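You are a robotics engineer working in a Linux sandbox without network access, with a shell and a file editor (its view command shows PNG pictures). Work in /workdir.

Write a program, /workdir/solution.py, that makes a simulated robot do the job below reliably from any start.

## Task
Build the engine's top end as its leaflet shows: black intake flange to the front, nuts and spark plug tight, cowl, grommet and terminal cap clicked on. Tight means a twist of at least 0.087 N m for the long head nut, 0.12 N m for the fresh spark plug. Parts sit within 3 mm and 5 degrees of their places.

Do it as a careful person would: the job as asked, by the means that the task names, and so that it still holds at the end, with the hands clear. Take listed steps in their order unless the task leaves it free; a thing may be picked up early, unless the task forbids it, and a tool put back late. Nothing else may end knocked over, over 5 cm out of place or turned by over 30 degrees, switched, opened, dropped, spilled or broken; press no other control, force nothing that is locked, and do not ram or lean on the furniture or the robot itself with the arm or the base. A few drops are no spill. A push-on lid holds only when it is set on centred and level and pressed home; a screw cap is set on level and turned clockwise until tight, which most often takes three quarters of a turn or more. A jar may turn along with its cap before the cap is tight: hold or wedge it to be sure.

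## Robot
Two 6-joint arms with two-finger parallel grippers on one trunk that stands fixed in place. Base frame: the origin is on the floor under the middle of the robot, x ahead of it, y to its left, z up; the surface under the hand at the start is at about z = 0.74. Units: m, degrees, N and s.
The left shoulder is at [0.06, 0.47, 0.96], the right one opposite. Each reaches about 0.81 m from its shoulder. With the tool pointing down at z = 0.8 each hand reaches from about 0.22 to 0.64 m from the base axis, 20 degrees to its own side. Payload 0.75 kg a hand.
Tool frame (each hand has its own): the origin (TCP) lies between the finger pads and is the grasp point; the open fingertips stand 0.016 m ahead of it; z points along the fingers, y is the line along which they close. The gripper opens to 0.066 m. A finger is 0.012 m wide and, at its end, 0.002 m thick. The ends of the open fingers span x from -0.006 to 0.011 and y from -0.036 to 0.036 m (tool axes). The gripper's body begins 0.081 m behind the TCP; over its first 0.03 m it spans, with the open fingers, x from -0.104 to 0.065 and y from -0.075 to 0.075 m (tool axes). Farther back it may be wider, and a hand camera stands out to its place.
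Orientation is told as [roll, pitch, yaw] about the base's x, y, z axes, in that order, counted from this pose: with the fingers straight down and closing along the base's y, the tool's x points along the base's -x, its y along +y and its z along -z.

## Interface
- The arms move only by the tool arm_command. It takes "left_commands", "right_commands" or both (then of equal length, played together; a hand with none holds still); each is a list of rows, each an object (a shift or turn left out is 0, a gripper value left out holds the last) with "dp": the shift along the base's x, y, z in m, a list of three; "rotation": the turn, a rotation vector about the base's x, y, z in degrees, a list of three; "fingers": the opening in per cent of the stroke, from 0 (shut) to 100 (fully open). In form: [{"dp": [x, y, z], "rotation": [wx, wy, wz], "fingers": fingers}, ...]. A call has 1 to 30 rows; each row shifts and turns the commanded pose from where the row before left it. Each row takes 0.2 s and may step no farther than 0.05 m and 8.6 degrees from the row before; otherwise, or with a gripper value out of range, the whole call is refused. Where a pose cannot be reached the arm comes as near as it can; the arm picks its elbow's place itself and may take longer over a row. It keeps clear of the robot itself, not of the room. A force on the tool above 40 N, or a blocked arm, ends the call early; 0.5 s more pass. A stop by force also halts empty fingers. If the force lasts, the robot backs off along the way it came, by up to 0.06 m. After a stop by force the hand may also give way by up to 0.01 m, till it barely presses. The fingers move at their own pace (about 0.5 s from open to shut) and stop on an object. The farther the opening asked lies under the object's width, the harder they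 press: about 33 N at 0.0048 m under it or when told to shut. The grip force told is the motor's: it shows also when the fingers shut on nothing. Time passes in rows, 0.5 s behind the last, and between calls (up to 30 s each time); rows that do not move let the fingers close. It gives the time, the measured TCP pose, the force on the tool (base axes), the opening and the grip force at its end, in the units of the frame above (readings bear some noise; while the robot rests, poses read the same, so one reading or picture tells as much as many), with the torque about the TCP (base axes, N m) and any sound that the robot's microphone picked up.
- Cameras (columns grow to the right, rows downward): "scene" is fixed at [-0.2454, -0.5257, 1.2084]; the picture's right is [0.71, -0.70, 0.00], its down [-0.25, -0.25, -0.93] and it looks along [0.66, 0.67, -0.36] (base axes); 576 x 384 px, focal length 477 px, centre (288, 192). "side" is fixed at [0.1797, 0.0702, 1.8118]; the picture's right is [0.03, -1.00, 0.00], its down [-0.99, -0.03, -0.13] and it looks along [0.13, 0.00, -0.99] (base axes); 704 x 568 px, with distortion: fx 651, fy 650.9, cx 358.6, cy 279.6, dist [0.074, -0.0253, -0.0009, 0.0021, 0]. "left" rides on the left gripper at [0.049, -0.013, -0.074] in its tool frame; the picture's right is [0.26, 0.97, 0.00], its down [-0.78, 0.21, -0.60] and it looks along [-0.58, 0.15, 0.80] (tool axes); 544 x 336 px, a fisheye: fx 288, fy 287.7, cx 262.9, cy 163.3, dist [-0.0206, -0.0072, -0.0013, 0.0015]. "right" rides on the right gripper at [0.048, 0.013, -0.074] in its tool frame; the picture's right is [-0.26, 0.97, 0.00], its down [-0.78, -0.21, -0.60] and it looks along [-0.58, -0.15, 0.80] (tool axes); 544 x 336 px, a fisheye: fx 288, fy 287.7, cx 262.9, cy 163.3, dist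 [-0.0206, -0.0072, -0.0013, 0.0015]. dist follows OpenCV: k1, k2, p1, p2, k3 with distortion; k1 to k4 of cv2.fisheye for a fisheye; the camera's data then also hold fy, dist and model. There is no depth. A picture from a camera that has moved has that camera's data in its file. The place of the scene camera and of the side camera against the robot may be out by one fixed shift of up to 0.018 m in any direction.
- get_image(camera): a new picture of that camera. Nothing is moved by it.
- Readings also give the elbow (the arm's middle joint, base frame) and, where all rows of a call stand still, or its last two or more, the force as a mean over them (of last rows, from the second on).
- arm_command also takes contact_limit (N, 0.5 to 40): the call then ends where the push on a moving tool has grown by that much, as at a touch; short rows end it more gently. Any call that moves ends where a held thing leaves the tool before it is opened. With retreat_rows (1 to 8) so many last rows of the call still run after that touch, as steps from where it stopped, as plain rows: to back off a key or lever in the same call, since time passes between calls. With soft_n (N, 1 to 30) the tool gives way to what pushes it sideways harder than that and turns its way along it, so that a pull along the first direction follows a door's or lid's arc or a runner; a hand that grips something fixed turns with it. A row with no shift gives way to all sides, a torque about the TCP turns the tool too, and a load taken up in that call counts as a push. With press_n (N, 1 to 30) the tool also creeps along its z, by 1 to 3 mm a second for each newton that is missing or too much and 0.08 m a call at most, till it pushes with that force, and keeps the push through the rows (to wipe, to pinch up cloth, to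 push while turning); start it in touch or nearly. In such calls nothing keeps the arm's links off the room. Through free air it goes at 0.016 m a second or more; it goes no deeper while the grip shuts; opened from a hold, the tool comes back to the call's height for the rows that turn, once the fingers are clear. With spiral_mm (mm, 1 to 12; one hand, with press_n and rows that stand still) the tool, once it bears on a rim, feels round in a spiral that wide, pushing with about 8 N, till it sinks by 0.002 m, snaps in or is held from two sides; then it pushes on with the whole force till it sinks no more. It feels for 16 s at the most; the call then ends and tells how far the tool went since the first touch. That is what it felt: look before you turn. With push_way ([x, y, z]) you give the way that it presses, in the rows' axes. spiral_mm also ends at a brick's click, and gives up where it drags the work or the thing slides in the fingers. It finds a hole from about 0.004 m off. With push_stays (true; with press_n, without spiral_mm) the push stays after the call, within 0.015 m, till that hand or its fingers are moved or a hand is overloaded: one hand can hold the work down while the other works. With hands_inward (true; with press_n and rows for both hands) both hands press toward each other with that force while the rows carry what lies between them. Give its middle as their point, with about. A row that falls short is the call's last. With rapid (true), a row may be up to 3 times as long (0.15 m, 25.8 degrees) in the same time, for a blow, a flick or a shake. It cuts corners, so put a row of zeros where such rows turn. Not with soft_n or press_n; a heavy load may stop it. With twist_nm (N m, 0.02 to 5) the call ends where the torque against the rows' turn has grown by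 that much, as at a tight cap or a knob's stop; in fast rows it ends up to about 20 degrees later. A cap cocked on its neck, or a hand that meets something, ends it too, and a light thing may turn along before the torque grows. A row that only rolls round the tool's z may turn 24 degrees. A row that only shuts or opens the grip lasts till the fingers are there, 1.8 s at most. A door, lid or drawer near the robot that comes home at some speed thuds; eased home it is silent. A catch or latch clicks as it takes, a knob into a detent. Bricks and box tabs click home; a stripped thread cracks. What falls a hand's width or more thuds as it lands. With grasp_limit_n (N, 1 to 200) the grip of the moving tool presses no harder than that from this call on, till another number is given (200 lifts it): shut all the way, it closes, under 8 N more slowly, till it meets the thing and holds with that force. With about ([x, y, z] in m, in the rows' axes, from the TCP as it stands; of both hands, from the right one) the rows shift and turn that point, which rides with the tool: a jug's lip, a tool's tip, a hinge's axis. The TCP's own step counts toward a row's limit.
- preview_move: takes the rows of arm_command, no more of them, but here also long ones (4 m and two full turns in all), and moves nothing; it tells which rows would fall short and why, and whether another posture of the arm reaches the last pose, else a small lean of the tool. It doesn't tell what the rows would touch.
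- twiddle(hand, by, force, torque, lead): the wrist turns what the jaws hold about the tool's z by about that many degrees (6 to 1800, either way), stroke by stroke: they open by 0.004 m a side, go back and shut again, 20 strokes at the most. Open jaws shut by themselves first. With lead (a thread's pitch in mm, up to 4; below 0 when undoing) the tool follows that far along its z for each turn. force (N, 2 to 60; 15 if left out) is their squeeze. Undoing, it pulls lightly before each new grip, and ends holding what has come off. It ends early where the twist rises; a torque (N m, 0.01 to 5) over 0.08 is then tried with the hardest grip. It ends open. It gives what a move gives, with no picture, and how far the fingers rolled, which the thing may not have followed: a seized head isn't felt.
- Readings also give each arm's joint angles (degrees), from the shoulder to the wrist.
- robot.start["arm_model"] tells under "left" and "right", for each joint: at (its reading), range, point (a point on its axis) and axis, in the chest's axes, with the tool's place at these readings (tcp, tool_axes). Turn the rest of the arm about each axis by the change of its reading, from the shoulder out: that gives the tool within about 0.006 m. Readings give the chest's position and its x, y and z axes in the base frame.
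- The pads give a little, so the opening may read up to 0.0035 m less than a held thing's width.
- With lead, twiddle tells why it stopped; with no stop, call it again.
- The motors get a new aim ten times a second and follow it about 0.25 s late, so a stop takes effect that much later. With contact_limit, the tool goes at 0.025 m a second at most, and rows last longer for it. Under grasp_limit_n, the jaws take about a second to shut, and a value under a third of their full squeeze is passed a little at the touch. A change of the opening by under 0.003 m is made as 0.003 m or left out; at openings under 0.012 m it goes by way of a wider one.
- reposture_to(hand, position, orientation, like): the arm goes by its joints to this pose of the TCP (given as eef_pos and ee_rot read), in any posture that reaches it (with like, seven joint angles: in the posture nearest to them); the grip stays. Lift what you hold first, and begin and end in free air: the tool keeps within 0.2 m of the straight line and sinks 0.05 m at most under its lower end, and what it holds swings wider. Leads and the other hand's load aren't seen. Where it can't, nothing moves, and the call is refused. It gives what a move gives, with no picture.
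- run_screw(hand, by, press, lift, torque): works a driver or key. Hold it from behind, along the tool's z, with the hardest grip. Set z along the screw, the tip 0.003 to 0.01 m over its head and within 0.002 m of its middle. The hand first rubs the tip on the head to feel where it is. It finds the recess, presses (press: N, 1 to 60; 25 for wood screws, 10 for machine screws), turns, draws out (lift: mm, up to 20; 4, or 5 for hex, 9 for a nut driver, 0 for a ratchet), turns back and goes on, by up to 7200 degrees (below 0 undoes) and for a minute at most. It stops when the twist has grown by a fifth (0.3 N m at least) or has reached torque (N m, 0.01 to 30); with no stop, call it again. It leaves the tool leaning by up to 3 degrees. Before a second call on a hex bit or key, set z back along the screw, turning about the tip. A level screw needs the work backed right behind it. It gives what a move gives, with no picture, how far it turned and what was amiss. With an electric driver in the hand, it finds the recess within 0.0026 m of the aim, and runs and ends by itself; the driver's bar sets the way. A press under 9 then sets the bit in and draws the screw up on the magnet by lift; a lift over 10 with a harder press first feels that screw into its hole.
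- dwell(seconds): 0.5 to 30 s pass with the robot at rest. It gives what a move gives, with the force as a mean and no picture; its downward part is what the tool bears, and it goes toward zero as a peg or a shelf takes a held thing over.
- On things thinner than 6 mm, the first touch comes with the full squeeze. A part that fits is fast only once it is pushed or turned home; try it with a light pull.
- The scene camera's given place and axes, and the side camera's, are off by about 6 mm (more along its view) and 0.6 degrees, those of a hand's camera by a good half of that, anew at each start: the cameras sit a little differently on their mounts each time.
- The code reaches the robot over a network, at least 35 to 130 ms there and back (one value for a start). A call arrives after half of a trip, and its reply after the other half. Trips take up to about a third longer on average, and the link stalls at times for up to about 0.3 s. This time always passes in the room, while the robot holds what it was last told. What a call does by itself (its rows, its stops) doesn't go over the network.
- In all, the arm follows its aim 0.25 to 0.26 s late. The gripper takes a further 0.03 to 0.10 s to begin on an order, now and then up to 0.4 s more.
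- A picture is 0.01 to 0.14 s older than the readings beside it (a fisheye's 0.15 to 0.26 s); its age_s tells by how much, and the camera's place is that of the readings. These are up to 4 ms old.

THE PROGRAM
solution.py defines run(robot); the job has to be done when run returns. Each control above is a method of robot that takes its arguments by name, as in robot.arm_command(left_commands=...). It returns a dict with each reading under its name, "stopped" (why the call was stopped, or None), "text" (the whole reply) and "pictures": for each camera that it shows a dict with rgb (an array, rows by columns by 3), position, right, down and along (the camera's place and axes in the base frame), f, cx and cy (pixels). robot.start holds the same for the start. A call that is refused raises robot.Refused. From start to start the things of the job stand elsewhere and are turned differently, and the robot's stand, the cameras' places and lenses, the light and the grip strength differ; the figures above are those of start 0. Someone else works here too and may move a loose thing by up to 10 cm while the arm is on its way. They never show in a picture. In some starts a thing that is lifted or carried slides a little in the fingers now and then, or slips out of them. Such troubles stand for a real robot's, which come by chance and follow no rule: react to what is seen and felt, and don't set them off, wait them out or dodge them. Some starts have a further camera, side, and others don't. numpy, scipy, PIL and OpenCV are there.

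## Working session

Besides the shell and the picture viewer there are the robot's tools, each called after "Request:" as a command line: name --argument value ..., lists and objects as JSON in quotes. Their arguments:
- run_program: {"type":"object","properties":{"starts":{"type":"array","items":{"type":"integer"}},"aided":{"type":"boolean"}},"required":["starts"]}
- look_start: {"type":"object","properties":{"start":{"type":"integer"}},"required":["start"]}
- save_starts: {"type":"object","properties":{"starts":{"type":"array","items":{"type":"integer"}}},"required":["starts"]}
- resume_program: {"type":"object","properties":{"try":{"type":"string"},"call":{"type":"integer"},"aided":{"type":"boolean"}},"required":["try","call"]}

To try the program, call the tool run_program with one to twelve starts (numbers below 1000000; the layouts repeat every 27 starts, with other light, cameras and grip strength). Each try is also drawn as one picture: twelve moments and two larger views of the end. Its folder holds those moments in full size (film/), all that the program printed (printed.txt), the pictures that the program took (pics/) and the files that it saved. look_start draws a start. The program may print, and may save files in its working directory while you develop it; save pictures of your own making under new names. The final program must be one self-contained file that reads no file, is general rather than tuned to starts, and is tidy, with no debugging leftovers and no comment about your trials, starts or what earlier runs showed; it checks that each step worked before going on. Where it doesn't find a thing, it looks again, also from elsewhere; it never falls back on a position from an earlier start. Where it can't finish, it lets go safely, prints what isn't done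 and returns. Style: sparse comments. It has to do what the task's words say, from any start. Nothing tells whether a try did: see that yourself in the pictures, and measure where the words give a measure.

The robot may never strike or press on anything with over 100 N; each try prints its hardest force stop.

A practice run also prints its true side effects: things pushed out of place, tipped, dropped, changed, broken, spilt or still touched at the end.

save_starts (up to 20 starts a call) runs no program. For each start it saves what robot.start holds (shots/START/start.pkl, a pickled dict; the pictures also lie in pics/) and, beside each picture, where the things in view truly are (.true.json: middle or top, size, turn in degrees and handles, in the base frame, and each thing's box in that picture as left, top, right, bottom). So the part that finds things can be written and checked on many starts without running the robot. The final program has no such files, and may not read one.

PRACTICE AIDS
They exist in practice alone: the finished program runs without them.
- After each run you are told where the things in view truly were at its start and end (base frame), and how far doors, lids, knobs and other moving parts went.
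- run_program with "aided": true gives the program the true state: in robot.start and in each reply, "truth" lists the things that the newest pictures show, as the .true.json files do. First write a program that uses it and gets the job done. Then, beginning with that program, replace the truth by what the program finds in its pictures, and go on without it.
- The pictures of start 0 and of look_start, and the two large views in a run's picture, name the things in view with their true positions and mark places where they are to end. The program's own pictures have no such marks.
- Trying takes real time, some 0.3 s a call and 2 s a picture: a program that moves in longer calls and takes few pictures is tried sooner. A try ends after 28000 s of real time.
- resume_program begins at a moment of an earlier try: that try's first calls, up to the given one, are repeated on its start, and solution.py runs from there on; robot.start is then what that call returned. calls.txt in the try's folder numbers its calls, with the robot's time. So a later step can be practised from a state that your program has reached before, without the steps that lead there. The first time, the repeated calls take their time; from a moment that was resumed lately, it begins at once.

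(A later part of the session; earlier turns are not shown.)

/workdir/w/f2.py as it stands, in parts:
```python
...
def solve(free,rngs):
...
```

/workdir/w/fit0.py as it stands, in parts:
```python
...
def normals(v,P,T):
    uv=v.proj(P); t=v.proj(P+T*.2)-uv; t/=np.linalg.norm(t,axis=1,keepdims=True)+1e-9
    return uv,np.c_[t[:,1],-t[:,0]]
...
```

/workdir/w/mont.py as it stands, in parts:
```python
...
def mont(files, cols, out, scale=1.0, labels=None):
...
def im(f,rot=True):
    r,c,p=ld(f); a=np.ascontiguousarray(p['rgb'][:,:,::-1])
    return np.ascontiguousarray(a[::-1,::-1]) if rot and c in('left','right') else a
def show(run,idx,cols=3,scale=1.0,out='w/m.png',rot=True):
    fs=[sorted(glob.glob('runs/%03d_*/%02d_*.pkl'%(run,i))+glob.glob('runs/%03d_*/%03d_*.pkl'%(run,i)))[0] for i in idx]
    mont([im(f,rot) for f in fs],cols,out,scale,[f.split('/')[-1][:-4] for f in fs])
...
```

View /workdir/w/m.png

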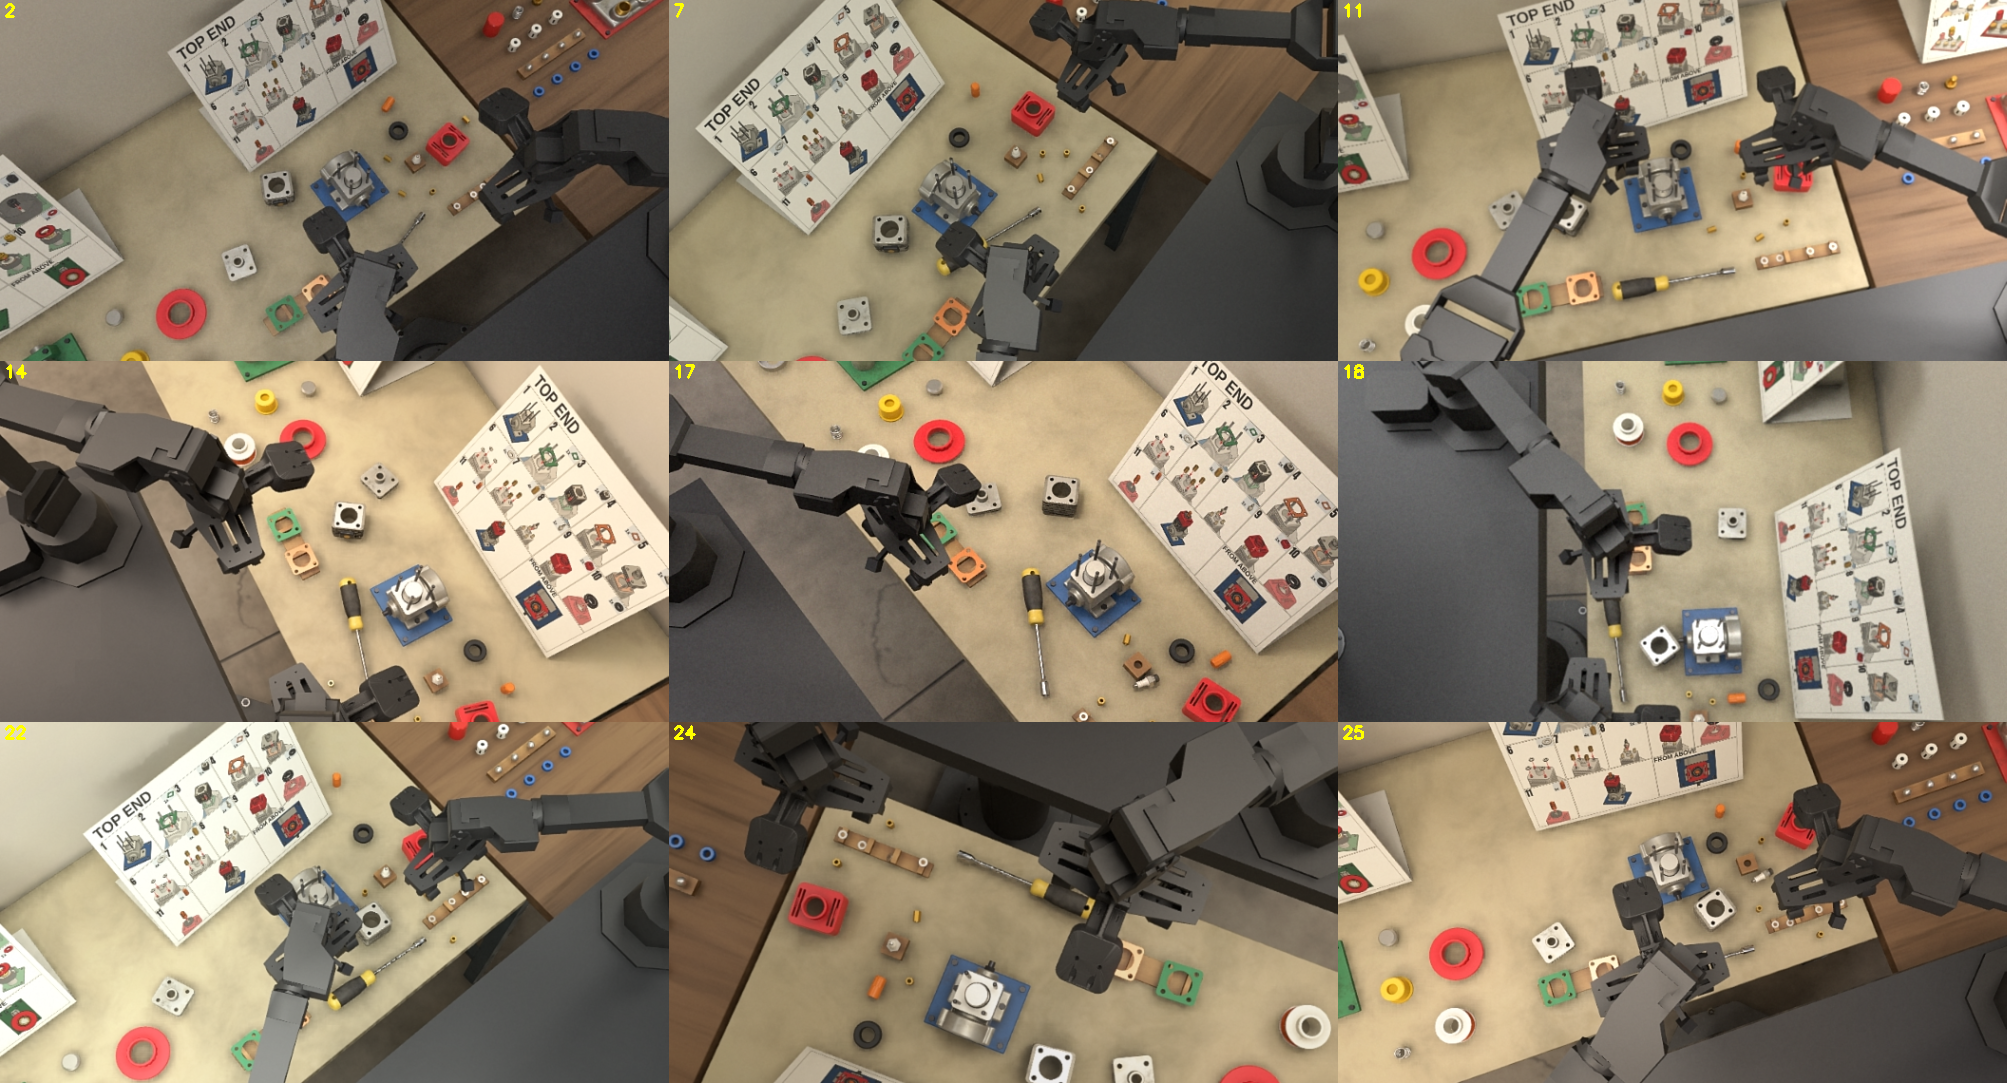

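```bash
mkdir -p /workdir/w/src; cd /workdir/w/src; cat > a_geom.py <<'E'
"""Builds the top end of a small engine with two arms and their hand cameras.

Lengths are in mm. The world frame stands on the table under the cylinder's axis, x toward the leaflet.
"""
import cv2
import numpy as np
from scipy.optimize import least_squares
from scipy.spatial.transform import Rotation


class Trouble(Exception):
    """A step did not go as it should."""


# ---------------------------------------------------------------- poses

def shift(x=0.0, y=0.0, z=0.0):
    T = np.eye(4)
    T[:3, 3] = x, y, z
    return T


def turn(axis, degrees):
    a = np.radians(degrees)
    T = np.zeros(np.shape(a) + (4, 4)) + np.eye(4)
    i, j = {'x': (1, 2), 'y': (2, 0), 'z': (0, 1)}[axis]
    T[..., i, i] = T[..., j, j] = np.cos(a)
    T[..., j, i] = np.sin(a)
    T[..., i, j] = -np.sin(a)
    return T


def inverse(T):
    return np.linalg.inv(T)


def carry(T, points):
    return np.asarray(points) @ np.swapaxes(T[..., :3, :3], -1, -2) + (T[:3, 3] if T.ndim == 2 else T[..., None, :3, 3])


def nudged(T, d):
    """T turned about its own origin by d[:3] (degrees) and shifted by d[3:], both in the parent's axes."""
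    out = T.copy()
    out[:3, :3] = cv2.Rodrigues(np.radians(np.array(d[:3], float)))[0] @ T[:3, :3]
    out[:3, 3] += d[3:]
    return out


def offset(A, B):
    """The nudge that takes B to A."""
    return np.r_[Rotation.from_matrix(A[:3, :3] @ B[:3, :3].T).as_rotvec(degrees=True), A[:3, 3] - B[:3, 3]]


def norm(v):
    return np.linalg.norm(v, axis=-1)


def unit(v):
    return v / (norm(v)[..., None] + 1e-12)


def heading(v):
    return np.degrees(np.arctan2(v[..., 1], v[..., 0]))


def lean(T):
    """Angle between a pose's z and the upright."""
    return np.degrees(np.arccos(np.clip(T[..., 2, 2], -1, 1)))


def wrapped(degrees, period=360.0):
    return (degrees + period / 2) % period - period / 2


DOWN = turn('y', 180)


# ---------------------------------------------------------------- arm geometry, from the shoulder

UPPER_ARM, ELBOW_SET, FOREARM, HAND = 300.0, 59.55, 300.0, 199.72
JOINT_LOW = np.array([-170, -95, 27, -165, 13, -168])
JOINT_HIGH = np.array([170, 66, 165, 165, 120, 168])


def links(q):
    """Poses of the elbow, the wrist and the tool."""
    q = np.moveaxis(np.asarray(q, float), -1, 0)
    elbow = turn('z', q[0]) @ turn('y', q[1]) @ shift(ELBOW_SET, 0, UPPER_ARM) @ turn('y', q[2])
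    wrist = elbow @ shift(z=FOREARM) @ turn('z', q[3]) @ turn('y', q[4])
    return elbow, wrist, wrist @ turn('z', q[5]) @ shift(z=HAND)


def joints_for(T):
    """Joint angles for tool poses, elbow up and wrist bent forward; NaN where out of reach."""
    w = T[..., :3, 3] - HAND * T[..., :3, 2]
    upper, bend = np.hypot(UPPER_ARM, ELBOW_SET), np.arctan2(ELBOW_SET, UPPER_ARM)
    c = (norm(w) ** 2 - upper ** 2 - FOREARM ** 2) / (2 * upper * FOREARM)
    e = np.where(np.abs(c) < 1, np.arccos(np.clip(c, -1, 1)), np.nan)
    q0 = heading(w)
    q1 = np.degrees(np.arctan2(norm(w[..., :2]), w[..., 2])
                    - np.arctan2(FOREARM * np.sin(e), upper + FOREARM * np.cos(e)) - bend)
    q2 = np.degrees(e + bend)
    M = turn('y', -q1 - q2) @ turn('z', -q0) @ T
    return np.stack([q0, q1, q2, heading(M[..., :2, 2]), lean(M),
                     np.degrees(np.arctan2(M[..., 2, 1], -M[..., 2, 0]))], -1)


def joint_margin(q):
    return np.nan_to_num(np.minimum(q - JOINT_LOW, JOINT_HIGH - q).min(-1), nan=-99.0)


def weight_torques(q):
    """Rough torque of the arm's own weight on each joint, N m."""
    q = np.asarray(q, float)
    elbow, wrist, tool = links(q)
    e, w = elbow[..., :3, 3], wrist[..., :3, 3]
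    hand = (tool @ [-10, 0, -90, 1])[..., :3]
    masses = [(1, 0.8, 0.7 * e), (2, 0.75, 0.45 * e + 0.55 * w), (5, 0.75, hand)]
    joints = [(1, 0 * e, elbow[..., :3, 1]), (2, e, elbow[..., :3, 1]), (3, e, elbow[..., :3, 2]), (4, w, wrist[..., :3, 1])]
    out = np.zeros_like(q)
    for j, origin, axis in joints:
        for last, mass, centre in masses:
            if last >= j:
                arm = centre - origin
                out[..., j] += mass * 9.81e-3 * (arm[..., 0] * axis[..., 1] - arm[..., 1] * axis[..., 0])
    return out
E
cat > b_solid.py <<'E'


# ---------------------------------------------------------------- solids

def circle(radius, x=0.0, y=0.0, count=None):
    count = count or int(np.clip(4 * round(radius * 0.5 + 2), 12, 40))
    a = np.arange(count) * 2 * np.pi / count
    return np.c_[x + radius * np.cos(a), y + radius * np.sin(a)]


def polygon(across_flats, count):
    a = (np.arange(count) + 0.5) * 2 * np.pi / count + np.pi / 2
    return across_flats / 2 / np.cos(np.pi / count) * np.c_[np.cos(a), np.sin(a)]


def rectangle(length, width, radius=0.0, x=0.0, y=0.0):
    out = []
    for k, (sx, sy) in enumerate([(1, 1), (-1, 1), (-1, -1), (1, -1)]):
        a = np.radians(90 * k + np.linspace(0, 90, 5 if radius else 1))
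        out.append(np.c_[x + sx * (length / 2 - radius) + radius * np.cos(a),
                         y + sy * (width / 2 - radius) + radius * np.sin(a)])
    return np.concatenate(out)


class Solid:
    """A convex outline drawn up from z0 to z1, with round holes.

    show picks the edges that a camera can rely on: t(op), b(ottom), s(ides), h(ole rims), c(reases).
    """

    def __init__(self, outline, z0, z1, top=None, holes=(), show='tbsh', place=np.eye(4), pitch=2.0):
        top = outline if top is None else top
        low, high = np.c_[outline, np.full(len(outline), z0)], np.c_[top, np.full(len(top), z1)]
        side = unit(np.cross(np.roll(low + high, -1, 0) - low - high, high - low))
        up = np.tile([0.0, 0, 1], (len(low), 1))
        self.place, self.holes, self.z0, self.z1 = place, list(holes), z0, z1
        self.back = inverse(place)
        self.normals = np.r_[side, up[:1], -up[:1]]
        self.levels = np.r_[(side * low).sum(1), z1, -z0]
        self.corners = carry(place, np.r_[low, high])
        self.middle = np.r_[low, high].mean(0)
        self.radius = norm(np.r_[low, high] - self.middle).max()
        lines = []
        if 't' in show:
            lines.append((high, np.roll(high, -1, 0), up, side))
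        if 'b' in show:
            lines.append((low, np.roll(low, -1, 0), -up, side))
        if 's' in show:
            lines.append((low, high, np.roll(side, 1, 0), side))
        for x, y, r in self.holes if 'h' in show else []:
            rim = circle(r, x, y)
            wall = unit(np.c_[[x, y] - (rim + np.roll(rim, -1, 0)) / 2, np.zeros(len(rim))])
            for z, face in (z1, 1.0), (z0, -1.0):
                ring = np.c_[rim, np.full(len(rim), z)]
                lines.append((ring, np.roll(ring, -1, 0), 0 * wall + [0, 0, face], wall))
        self.edges = np.zeros((0, 13))
        for a, b, first, second in lines:
            count = np.maximum(1, np.round(norm(b - a) / pitch)).astype(int)
            i = np.repeat(np.arange(len(a)), count)
            t = np.concatenate([(np.arange(n) + 0.5) / n for n in count])[:, None]
            crease = ('c' in show) & ((first * second).sum(1) < 0.8)
            axes = [v[i] @ place[:3, :3].T for v in (unit(b - a), first, second)]
            self.edges = np.r_[self.edges, np.c_[carry(place, a[i] + t * (b - a)[i]), *axes, crease[i]]]

    def hides(self, points, eye, grow=-0.2):
        P, eye = carry(self.back, points), carry(self.back, eye)
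        way = unit(eye - P)
        along = np.maximum(((self.middle - P) * way).sum(1), 0)
        near = np.flatnonzero(norm(P + along[:, None] * way - self.middle) < self.radius + max(grow, 0) * 2)
        hidden = np.zeros(len(P), bool)
        if len(near):
            P, way = P[near], way[near]
            rate = way @ self.normals.T + 1e-9
            t = (self.levels + grow - P @ self.normals.T) / rate
            enter = np.maximum(np.where(rate < 0, t, -1e9).max(1), 0)
            leave = np.minimum(np.where(rate > 0, t, 1e9).min(1), norm(eye - P))
            hit = enter < leave
            for x, y, r in self.holes:
                ends = [norm((P + s[:, None] * way)[:, :2] - [x, y]) for s in (enter, np.maximum(leave, enter))]
                hit &= np.maximum(*ends) > r - grow
            hidden[near] = hit
        return hidden


def rod(radius, z0, z1, top_radius=None, x=0.0, y=0.0, **options):
    low = circle(radius, x, y)
    return Solid(low, z0, z1, circle(top_radius or radius, x, y, len(low)), **options)


class Shape:
    def __init__(self, *solids, margin=-0.2):
        self.solids, self.margin = solids, margin
        self.edges = np.concatenate([s.edges for s in solids])
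        self.corners = np.concatenate([s.corners for s in solids])

    def facing(self, eye):
        """Which edge points lie on an outline, or on a crease that faces the eye."""
        look = eye - self.edges[:, :3]
        a, b = (look * self.edges[:, 6:9]).sum(1) > 0, (look * self.edges[:, 9:12]).sum(1) > 0
        return np.flatnonzero((a != b) | (a & (self.edges[:, 12] > 0)))

    def hides(self, points, eye):
        hidden = np.zeros(len(points), bool)
        for solid in self.solids:
            hidden |= solid.hides(points, eye, self.margin)
        return hidden


class Frame:
    """A pose that pictures may refine, in a parent frame or in the world, and the shape that rides on it."""

    def __init__(self, local, shape=None, parent=None):
        self.local, self.shape, self.parent = local.copy(), shape, parent

    @property
    def pose(self):
        return self.local if self.parent is None else self.parent.pose @ self.local

    def chain(self):
        return [self] + (self.parent.chain() if self.parent else [])
E
cat > d_vision.py <<'E'


# ---------------------------------------------------------------- pictures

def sample(image, uv):
    uv = uv.astype(np.float32)
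    return cv2.remap(image, uv[..., 0], uv[..., 1], cv2.INTER_CUBIC, borderMode=cv2.BORDER_REPLICATE)


class View:
    """A hand camera's picture, with the frames of the hand and the camera when it was taken."""
    BINS, PAD = 8, 70

    def __init__(self, picture, hand, mount, gap):
        self.rgb = np.ascontiguousarray(picture['rgb'])
        self.focal = np.array([picture['f'], picture.get('fy', picture['f'])])
        self.centre = np.array([picture['cx'], picture['cy']])
        self.bend = np.r_[np.asarray(picture['dist'])[3::-1], 1.0]
        self.size = np.array(self.rgb.shape[1::-1])
        self.hand, self.gap = Frame(hand), gap
        self.camera = Frame(mount, parent=self.hand)
        self.tone = cv2.GaussianBlur(np.sqrt(self.rgb.astype(np.float32) + 8) * 16, (0, 0), 0.6)
        self.clear = self.clear_of_fingers()
        self.edge_maps = None

    @property
    def eye(self):
        return self.camera.pose[:3, 3]

    def project(self, points):
        X = carry(inverse(self.camera.pose), points)
        r = norm(X[..., :2]) + 1e-9
        angle = np.arctan2(r, X[..., 2])
        return X[..., :2] * (angle * np.polyval(self.bend, np.minimum(angle, 1.4) ** 2) / r)[..., None] * self.focal + self.centre

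    def ray(self, uv):
        x = (np.asarray(uv, float) - self.centre) / self.focal
        angle = r = norm(x)[..., None] + 1e-9
        for _ in range(5):
            angle = r / np.polyval(self.bend, angle ** 2)
        return np.concatenate([x / r * np.sin(angle), np.cos(angle)], -1) @ self.camera.pose[:3, :3].T

    def on_level(self, uv, z):
        way = self.ray(uv)
        return self.eye + way * (z - self.eye[2]) / np.minimum(way[..., 2:], -1e-3)

    def clear_of_fingers(self):
        mask = np.zeros(self.size[::-1], np.uint8)
        for solid in finger_solids(self.gap):
            a, b = solid.corners[:, None], solid.corners[None]
            points = np.concatenate([(a + t * (b - a)).reshape(-1, 3) for t in (0, 0.25, 0.5)])
            uv = self.project(carry(self.hand.pose, points))
            cv2.fillConvexPoly(mask, cv2.convexHull(np.round(uv).astype(np.int32)), 1)
        mask = cv2.dilate(mask, np.ones((5, 5), np.uint8))
        v, u = np.indices(mask.shape)
        mask[norm((np.stack([u, v], -1) - self.centre) / self.focal) > LENS_RIM] = 1
        mask[:3] = mask[-3:] = mask[:, :3] = mask[:, -3:] = 1
        return mask == 0

    def shows(self, uv):
        i = np.clip(np.round(uv).astype(int), 0, self.size - 1)
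        return self.clear[i[..., 1], i[..., 0]]

    def outline(self, body, blockers=()):
        """The body's edge points that this camera should see, as rows of point and tangent in the body's frame."""
        T = body.pose
        edges = body.shape.edges[body.shape.facing(carry(inverse(T), self.eye))]
        edges = edges[self.shows(self.project(carry(T, edges[:, :3])))]
        for other in [body] + [b for b in blockers if b is not body]:
            back = inverse(other.pose)
            edges = edges[~other.shape.hides(carry(back @ T, edges[:, :3]), carry(back, self.eye))]
        return edges[:, :6]

    def across(self, T, edges):
        """World points, their pixels, the edges' normals in the picture and the pixel shift along these per mm."""
        P, tangent = carry(T, edges[:, :3]), edges[:, 3:6] @ T[:3, :3].T
        side = unit(np.cross(P - self.eye, tangent))
        uv, ahead, aside = self.project(np.stack([P, P + 0.1 * tangent, P + 0.1 * side]))
        normal = unit(ahead - uv)[:, ::-1] * [1, -1]
        return P, uv, normal, side * ((aside - uv) * normal).sum(1)[:, None] / 0.1

    def find_edges(self, uv, normal, reach):
        """Distance along each normal to the likeliest edge, and how much that edge counts."""
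        steps = np.arange(-reach - 1, reach + 1.01, 0.5)
        line = uv[:, None] + steps[:, None] * normal[:, None]
        tangent = (normal[:, ::-1] * [1, -1])[:, None]
        a, b, c = (sample(self.tone, line + k * tangent) for k in (-1, 0, 1))
        mean = (a + b + c) / 3
        G = norm(mean[:, 2:] - mean[:, :-2])
        straight = G[:, 1:-1] > 0.9 * norm(c - a)[:, 2:-2]
        peak = (G[:, 1:-1] >= G[:, 2:]) & (G[:, 1:-1] >= G[:, :-2]) & straight
        merit = peak * np.sqrt(G[:, 1:-1]) * np.exp(-0.5 * (steps[2:-2] / (0.8 * reach)) ** 2)
        rows, i = np.arange(len(uv)), merit.argmax(1) + 1
        before, top, after = G[rows, i - 1], G[rows, i], G[rows, i + 1]
        distance = steps[i + 1] + np.clip(0.25 * (before - after) / (before - 2 * top + after - 1e-9), -0.5, 0.5)
        return distance, (merit.max(1) > 0) * np.clip((top - 3) / 10, 0, 1)

    def maps(self):
        """For each edge direction, how near every pixel is to such an edge."""
        if self.edge_maps is None:
            gx, gy = cv2.Sobel(self.tone, -1, 1, 0) / 8, cv2.Sobel(self.tone, -1, 0, 1) / 8
            xx, yy, xy = (gx * gx).sum(2), (gy * gy).sum(2), (gx * gy).sum(2)
            strength, angle = np.sqrt(xx + yy), 0.5 * np.arctan2(2 * xy, xx - yy)
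            v, u = np.indices(strength.shape)
            here, step = np.stack([u, v], -1), np.stack([np.cos(angle), np.sin(angle)], -1)
            ridge = (strength >= sample(strength, here + step)) & (strength >= sample(strength, here - step))
            edge = ridge * np.clip((strength - 2.5) / 7, 0, 1) * self.clear
            maps = []
            for k in range(self.BINS):
                match = edge * np.clip(3 * np.cos(2 * angle - 2 * np.pi * k / self.BINS) - 1.6, 0, 1)
                spread = cv2.GaussianBlur(cv2.dilate(match.astype(np.float32), np.ones((2, 2), np.uint8), anchor=(0, 0)), (0, 0), 0.9)
                maps.append(np.pad(np.where(self.clear, spread, 0.15), self.PAD, constant_values=0.15))
            self.edge_maps = np.array(maps, np.float32)
        return self.edge_maps

    def slide(self, T, edges, reach):
        """Slides an outline over the picture. Gives the best match and the pixels that its middle goes from and to."""
        edges = edges[::len(edges) // 250 + 1]
        _, uv, normal, _ = self.across(T, edges)
        k = np.round(np.arctan2(normal[:, 1], normal[:, 0]) / np.pi * self.BINS).astype(int) % self.BINS
        reach = int(min(reach, self.PAD))
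        at = np.clip(np.floor(uv).astype(int), 0, self.size - 1) + self.PAD - reach
        windows = np.lib.stride_tricks.sliding_window_view(self.maps(), (2 * reach + 1,) * 2, (1, 2))
        score = windows[k, at[:, 1], at[:, 0]].mean(0)
        v, u = np.unravel_index(score.argmax(), score.shape)
        return score[v, u], uv.mean(0), uv.mean(0) + [u - reach, v - reach]


def refine(views, bodies, free, blockers=(), reaches=(4, 3, 2, 1.5, 1.5)):
    """Moves the free frames till the bodies' edges lie on the pictures' edges.

    free maps a frame to (expected pose, spread of its six nudges). Gives the share of each body's edge
    points that each view confirms, with their number, and the information that the pictures hold.
    """
    frames = list(free)
    pairs = [(view, body) for view in views for body in bodies]
    support = {}
    for step, reach in enumerate(reaches):
        if step % 2 == 0:
            outlines = {(view, body): view.outline(body, list(bodies) + list(blockers)) for view, body in pairs}
        H, g = np.zeros((6 * len(frames),) * 2), np.zeros(6 * len(frames))
        for (view, body), edges in outlines.items():
            support[view, body] = 0.0, len(edges)
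            if len(edges) < 4:
                continue
            P, uv, normal, slope = view.across(body.pose, edges)
            distance, trust = view.find_edges(uv, normal, reach)
            J = np.zeros((len(P), len(g)))
            for i, frame in enumerate(frames):
                sign = (frame in body.chain()) - (frame in view.camera.chain())
                if sign:
                    axes = frame.parent.pose[:3, :3] if frame.parent else np.eye(3)
                    J[:, 6 * i:6 * i + 6] = sign * np.c_[np.radians(np.cross(P - frame.pose[:3, 3], slope)) @ axes, slope @ axes]
            weight = trust / (1 + (distance / (0.3 * reach)) ** 2) / (0.4 * reach) ** 2
            H += J.T @ (J * weight[:, None])
            g += J.T @ (weight * distance)
            support[view, body] = np.mean((trust > 0.15) & (np.abs(distance) < 0.8)), len(edges)
        if frames:
            prior = np.concatenate([np.asarray(free[f][1], float) ** -2 for f in frames])
            drift = np.concatenate([offset(f.local, free[f][0]) for f in frames])
            d = np.linalg.solve(H + np.diag(prior), g - prior * drift)
            for i, frame in enumerate(frames):
                frame.local = nudged(frame.local, d[6 * i:6 * i + 6])
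    return support, H


def spread(degrees, mm):
    return np.r_[np.broadcast_to(degrees, 3), np.broadcast_to(mm, 3)]
E
cd /workdir; python - <<'E'
import sys; sys.path.insert(0,'w')
from mont import *
import cv2
def cr(i,x,y,h,run=7):
    f=sorted(glob.glob('runs/%03d_*/%02d_*.pkl'%(run,i)))[0]; a=im(f)
    a=cv2.copyMakeBorder(a,h,h,h,h,0)[y:y+2*h,x:x+2*h]; return cv2.resize(a,(400,400),interpolation=cv2.INTER_CUBIC)
show(7,[5,6,12,25,26,31,36,41,46,50,56,67],3,1.0)
E
```

```text
(no output)
```

View /workdir/w/m.png

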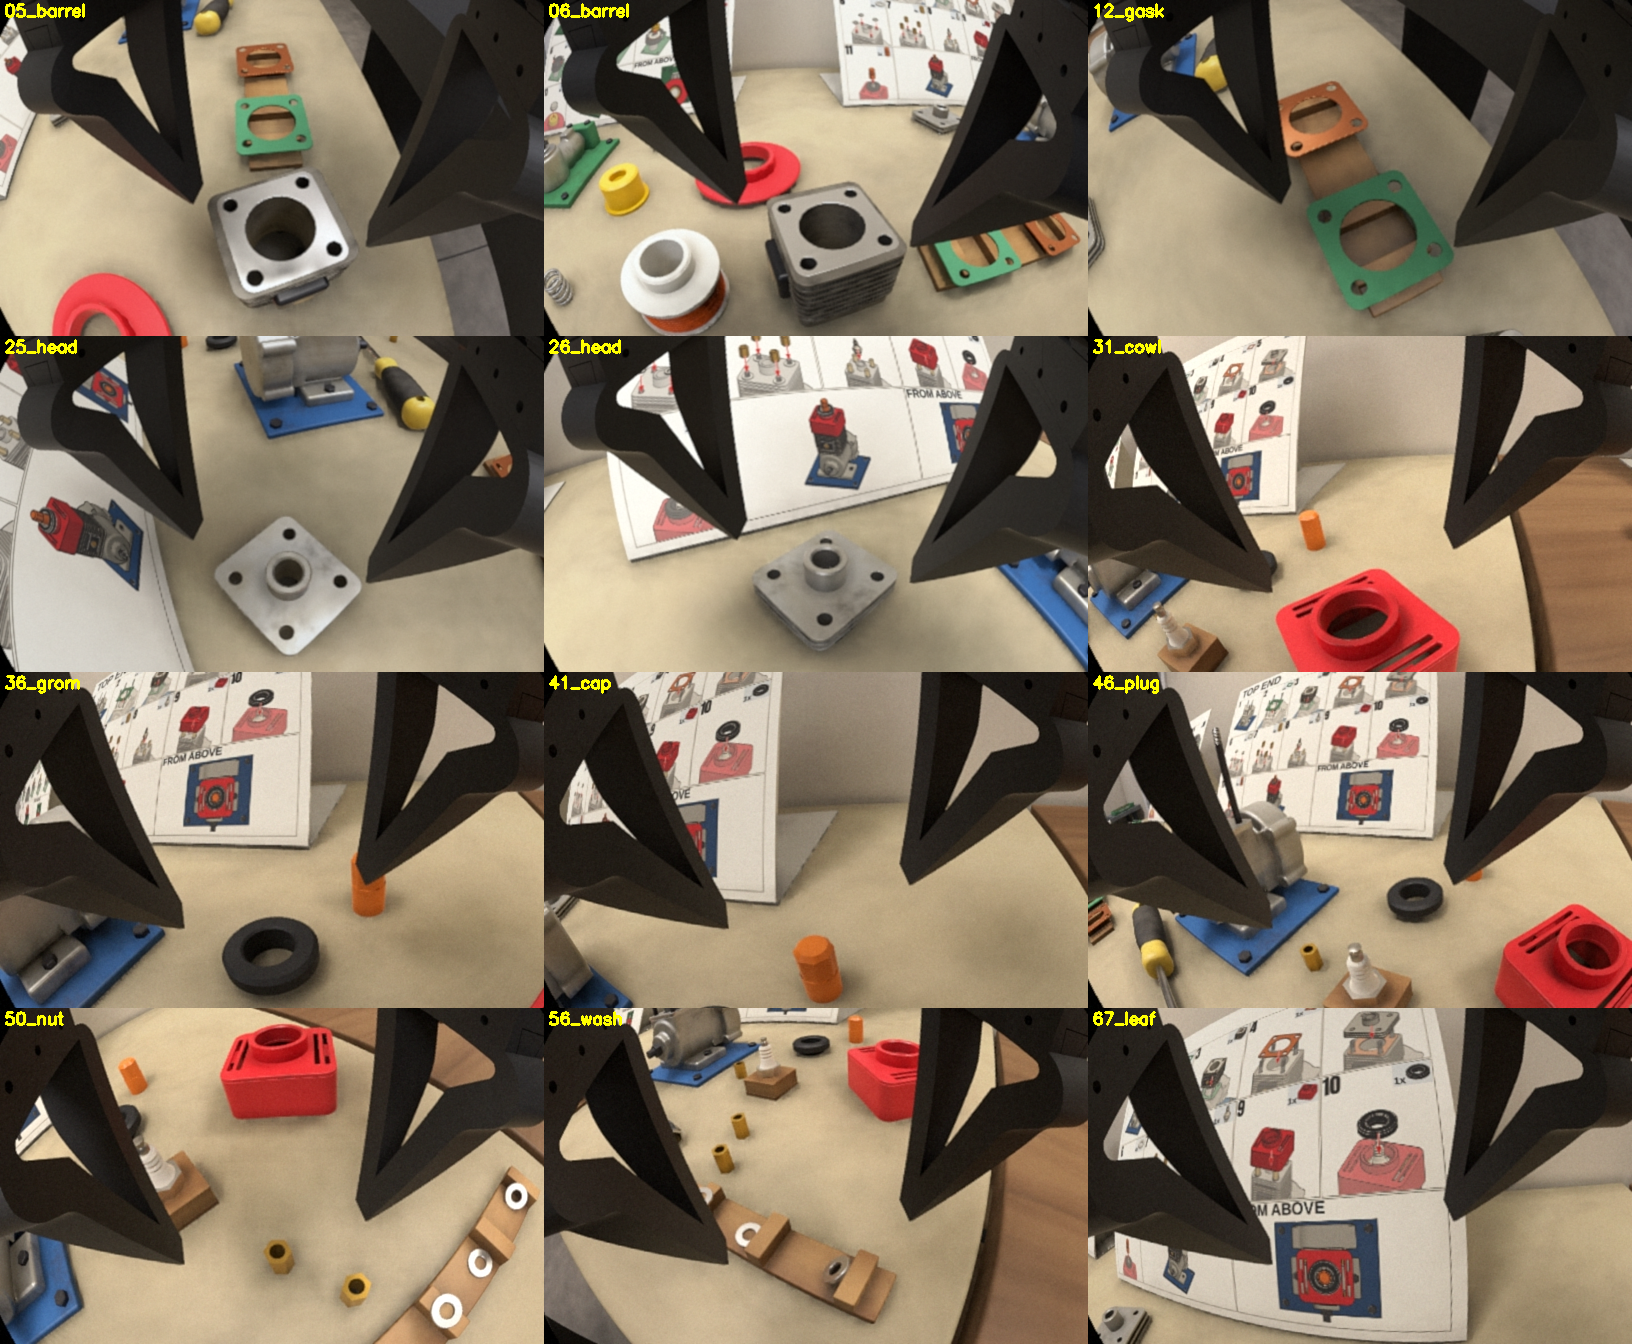

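```bash
cd /workdir; python - <<'E'
import sys; sys.path.insert(0,'w')
from mont import *
show(7,[59,60,61,63,65,68],2,1.6)
E
```

```text
(no output)
```

View /workdir/w/m.png

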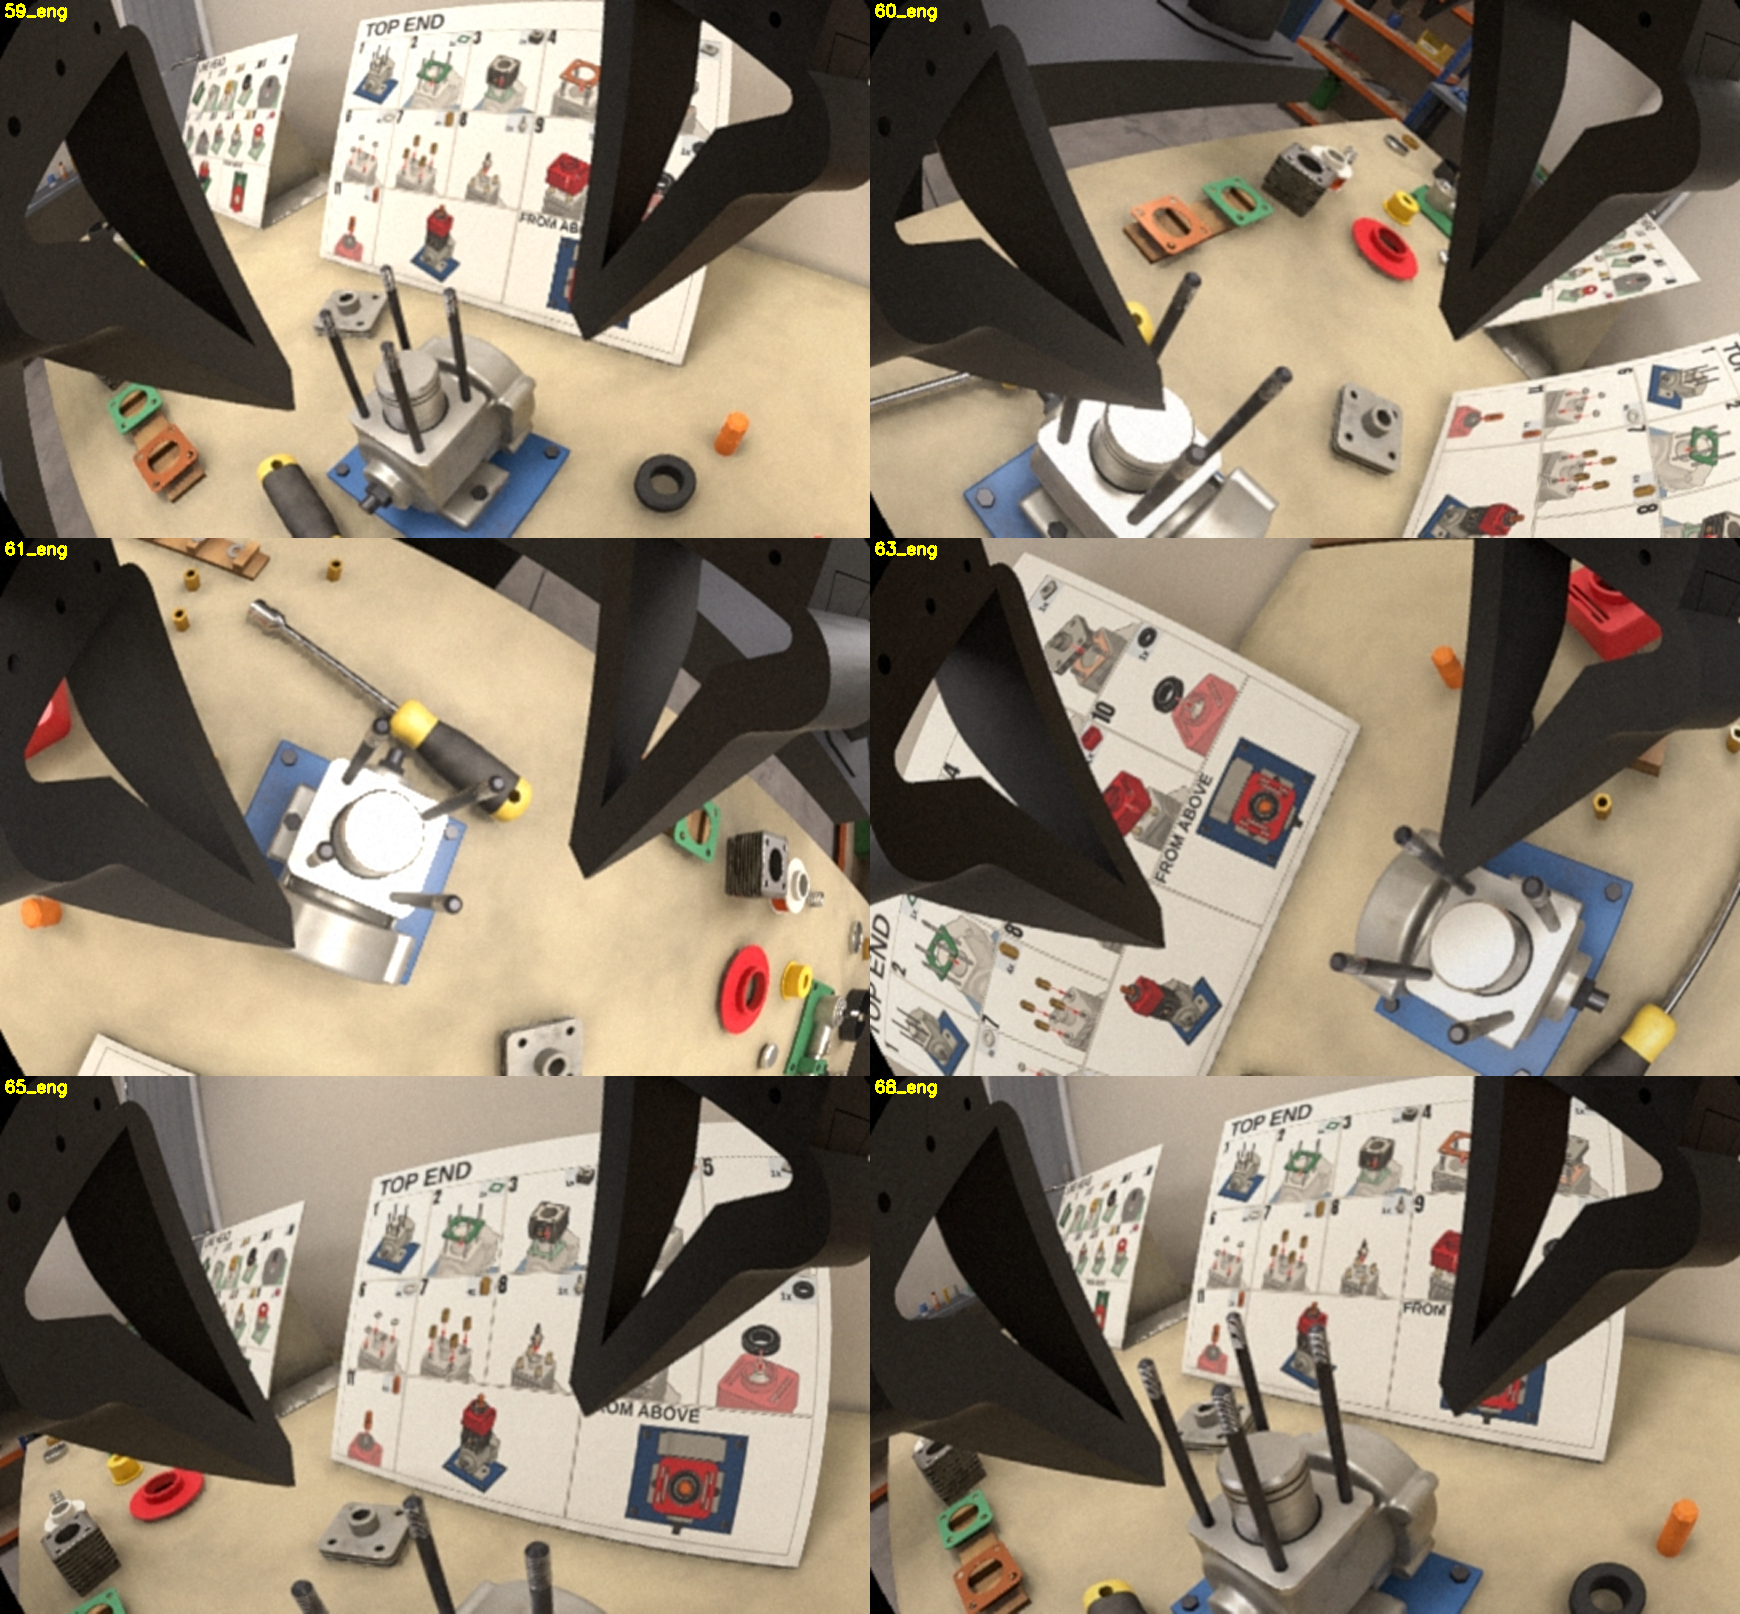

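```bash
cd /workdir/w; cat > dev.py <<'E'
import glob,pickle,sys,os,time
sys.path.insert(0,'/workdir/w')
for f in sorted(glob.glob('/workdir/w/src/[a-y]_*.py')): exec(compile(open(f).read(),f,'exec'))
from mont import mont
np.set_printoptions(precision=2,suppress=True,linewidth=200)
def rpy_pose(p,rpy):
    T=np.eye(4); T[:3,:3]=Rotation.from_euler('xyz',rpy,degrees=True).as_matrix(); T=T@DOWN; T[:3,3]=np.array(p)*1e3; return T
def cam_pose(p):
    T=np.eye(4); T[:3,:3]=Rotation.from_matrix(np.c_[p['right'],p['down'],p['along']]).as_matrix(); T[:3,3]=np.array(p['position'])*1e3; return T
def old(run,i,start='*'):
    f=sorted(glob.glob('/workdir/runs/%03d_start%s/%02d_*.pkl'%(run,start,i)))[0]; r=pickle.load(open(f,'rb')); h=list(r['pictures'])[0]; p=r['pictures'][h]
    T=rpy_pose(r[h+'_eef_pos'],r[h+'_ee_rot']); v=View(p,T,inverse(T)@cam_pose(p),r[h+'_finger_gap']*1e3); v.r=r; v.h=h; v.read=T; v.p=p; v.name='%d_%d'%(run,i); return v
def drawv(v,bodies,size=500,blockers=(),pad=15,gamma=1.,box=None,dots=True):
    U=[];C=[]
    for b in bodies:
        e=v.outline(b,list(bodies)+list(blockers))
        if len(e):
            P,uv,n,_=v.across(b.pose,e); d,t=v.find_edges(uv,n,1.5); U.append(uv); C.append((t>.15)&(abs(d)<.8))
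    if not U: U=[np.array([[0,0],[543,335.]])]; C=[np.zeros(2,bool)]
    uv=np.concatenate(U); ok=np.concatenate(C); c=uv if box is None else v.project(box)
    x0,y0=np.clip(c.min(0)-pad,0,[500,290]).astype(int); x1,y1=np.clip(c.max(0)+pad,[x0+20,y0+20],[544,336]).astype(int)
    s=size/max(x1-x0,y1-y0); a=v.rgb[y0:y1,x0:x1,::-1]
    if gamma!=1: a=((a/255.)**gamma*255).astype(np.uint8)
    a=cv2.resize(a,None,fx=s,fy=s,interpolation=cv2.INTER_CUBIC)
    if dots:
      for p,k in zip(uv,ok): cv2.circle(a,tuple(int(x) for x in ((p-[x0,y0]+.5)*s-.5)*16),18,(0,255,0) if k else (255,0,255),-1,cv2.LINE_AA,4)
    return np.ascontiguousarray(a[::-1,::-1])
def fitshape(make,par,names,pairs,free,reaches=(4,3,2,2,1.5,1.5),blockers=lambda v:(),pri=3.):
    """pairs: (view, body); make(par,view)->Shape"""
    frames=list(free); nf=len(names); p0=dict(par)
    for reach in reaches:
        N=nf+6*len(frames); H=np.zeros((N,N)); g=np.zeros(N); cache={}; res=[]
        for v,b in pairs:
            key=v.gap if getattr(make,'gap',0) else 0
            if key not in cache:
                s0=make(par,v); D=[]
                for n in names:
                    for eps in (1e-3,-1e-3):
                        s1=make({**par,n:par[n]+eps},v)
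                        if s1.edges.shape==s0.edges.shape and abs(s1.edges[:,:3]-s0.edges[:,:3]).max()<.3: break
                    D.append((s1.edges[:,:3]-s0.edges[:,:3])/eps)
                s0.edges=np.c_[s0.edges,np.arange(len(s0.edges))]; cache[key]=s0,np.array(D).reshape(nf,len(s0.edges),3)
            s0,D=cache[key]; b.shape=s0; T=b.pose
            e=s0.edges[s0.facing(carry(inverse(T),v.eye))]; e=e[v.shows(v.project(carry(T,e[:,:3])))]
            for o in [b]+list(blockers(v)):
                k=inverse(o.pose); e=e[~o.shape.hides(carry(k@T,e[:,:3]),carry(k,v.eye))]
            if len(e)<4: continue
            P,uv,n,sl=v.across(T,e); d,t=v.find_edges(uv,n,reach); J=np.zeros((len(P),N)); i=e[:,-1].astype(int)
            J[:,:nf]=((D[:,i]@T[:3,:3].T)*sl).sum(2).T
            for k,f in enumerate(frames):
                sg=(f in b.chain())-(f in v.camera.chain())
                if sg:
                    A=f.parent.pose[:3,:3] if f.parent else np.eye(3); J[:,nf+6*k:nf+6*k+6]=sg*np.c_[np.radians(np.cross(P-f.pose[:3,3],sl))@A,sl@A]
            w=t/(1+(d/(.3*reach))**2)/(.4*reach)**2; c=np.flatnonzero(abs(J).sum(0)); H[np.ix_(c,c)]+=J[:,c].T@(J[:,c]*w[:,None]); g+=J.T@(w*d); res.append(abs(d[t>.3])); v.sup=np.mean((t>.15)&(abs(d)<.8))
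        pr=np.concatenate([np.full(nf,pri**-2.)]+[np.asarray(free[f][1],float)**-2 for f in frames]); dr=np.concatenate([[par[n]-p0[n] for n in names]]+[offset(f.local,free[f][0]) for f in frames])
        x=np.linalg.solve(H+np.diag(pr),g-pr*dr)
        for i,n in enumerate(names): par[n]+=x[i]
        for k,f in enumerate(frames): f.local=nudged(f.local,x[nf+6*k:nf+6*k+6])
    C=np.linalg.inv(H+np.diag(pr))
    print(' '.join('%s=%.2f(%.2f)'%(n,par[n],C[i,i]**.5) for i,n in enumerate(names)),'| med %.3f'%np.median(np.concatenate(res)),'sup %.2f'%np.mean([v.sup for v,b in pairs if hasattr(v,'sup')]))
E
cat > src/c_parts.py <<'E'


# ---------------------------------------------------------------- the hand and the parts

LENS_RIM = 1.02
TIP = np.array([2.5, 0.0, 17.0])


def finger_solids(gap, show=''):
    """Each finger is a wedge under a thick root; its pad leans in toward the tip."""
    out = []
    for s in (1, -1):
        def section(x0, x1, y0, y1):
            return rectangle(x1 - x0, y1 - y0, x=(x0 + x1) / 2, y=s * (gap + y0 + y1) / 2)
        out.append(Solid(section(-21, 18, 5.4, 25), TIP[2] - 52, TIP[2], section(-2, 7.5, 0.1, 2.3), show=show))
        out.append(Solid(section(-29, 29, 7, 30), TIP[2] - 72, TIP[2] - 52, section(-21, 18, 5.4, 25), show=''))
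    return out
E
cat > g1.py <<'E'
exec(open('/workdir/w/dev.py').read())
CAL={'left':[-.18,-.09,.86,3.23,.4,-2.31],'right':[-.17,-.67,.56,.09,-3.86,1.57]}
class Wire:
    def __init__(s,segs):
        L=[]
        for a,b,n in segs:
            a=np.array(a,float);b=np.array(b,float);t=(np.arange(n)[:,None]+.5)/n
            L.append(np.c_[a+t*(b-a),np.tile(np.r_[unit(b-a),0,0,1,0,0,-1,1],(n,1))])
        s.edges=np.concatenate(L)
    def facing(s,eye): return np.arange(len(s.edges))
    def hides(s,P,eye): return np.zeros(len(P),bool)
def make(p,v):
    L=[]
    for s in(1,-1):
        def I(x,d): return [x,s*(v.gap/2+p['y0']+p['k']*d),p['zt']-d]
        def O(d): return [p['x1']+p['b']*d,s*(v.gap/2+p['t0']+p['m']*d),p['zt']-d]
        L+=[(I(p['x0']-p['a']*2,2),I(p['x0']-p['a']*58,58),22),(O(2),O(50),22),(np.add(I(p['x0']+2,0),[0,0,p['tz']]),np.add(I(p['x0']+7.5,0),[0,0,p['tz2']]),8),
            (I(p['xw']+p['a2']*28,28),I(p['xw']+p['a2']*58,58),10),(I(p['xv']-p['a3']*28,28),I(p['xv']-p['a3']*50,50),8),(I(9,p['dt']),I(20,p['dt2']),6)]
    return Wire(L)
make.gap=1
par=dict(x0=-2,a=.36,y0=.09,k=.1,zt=17.4,x1=7.5,b=.206,t0=2.5,m=.432,xw=-2.3,a2=.208,xv=7.9,a3=.36,dt=71.7,dt2=71.7,tz=0,tz2=0)
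pairs=[];free={};M={}
for h,I in(('left',(0,1,2,3)),('right',(7,8,9,10))):
    cam=None
    for i in I:
        v=old(10,i)
        if cam is None:
            cam=Frame(nudged(v.camera.local,np.array(CAL[h])),parent=Frame(np.eye(4))); free[cam]=(cam.local.copy(),spread(.1,.2)); M[h]=cam
        v.camera=cam; v.clear[3:-3,3:-3]=True; pairs.append((v,Frame(np.eye(4),parent=cam.parent)))
fitshape(make,par,[],pairs,{f:(x[0],spread(2,3)) for f,x in free.items()},(8,6,4,3,2))
fitshape(make,par,[k for k in par if k!='tz'],pairs,free,(4,3,2,2,1.5,1.5),pri=1)
for f in free: print(offset(f.local,free[f][0]))
print({k:round(float(x),3) for k,x in par.items()})
mont([drawv(v,[b],700,gamma=.5,box=np.array([[2,v.gap/2+10,10],[2,-v.gap/2-10,10],[0,0,20],[0,0,-10]])) for v,b in pairs[::2]+pairs[3::4]],2,'/workdir/w/m.png')
E
python g1.py
```

```text
 | med 0.164 sup 0.96
x0=-2.23(0.20) a=0.36(0.00) y0=0.07(0.04) k=0.10(0.00) zt=17.54(0.24) x1=7.21(0.21) b=0.21(0.00) t0=2.79(0.32) m=0.43(0.01) xw=-2.39(0.22) a2=0.21(0.00) xv=7.88(0.31) a3=0.36(0.01) dt=71.87(0.20) dt2=71.82(0.20) tz2=-0.04(0.25) | med 0.141 sup 0.95
[ 0.34  0.06 -0.97  0.47 -0.35 -0.01]
[-0.06 -0.04 -0.63 -0.45 -0.02  0.  ]
{'x0': -2.232, 'a': 0.357, 'y0': 0.071, 'k': 0.101, 'zt': 17.536, 'x1': 7.214, 'b': 0.208, 't0': 2.787, 'm': 0.431, 'xw': -2.388, 'a2': 0.208, 'xv': 7.882, 'a3': 0.359, 'dt': 71.873, 'dt2': 71.824, 'tz': 0.0, 'tz2': -0.036}
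```

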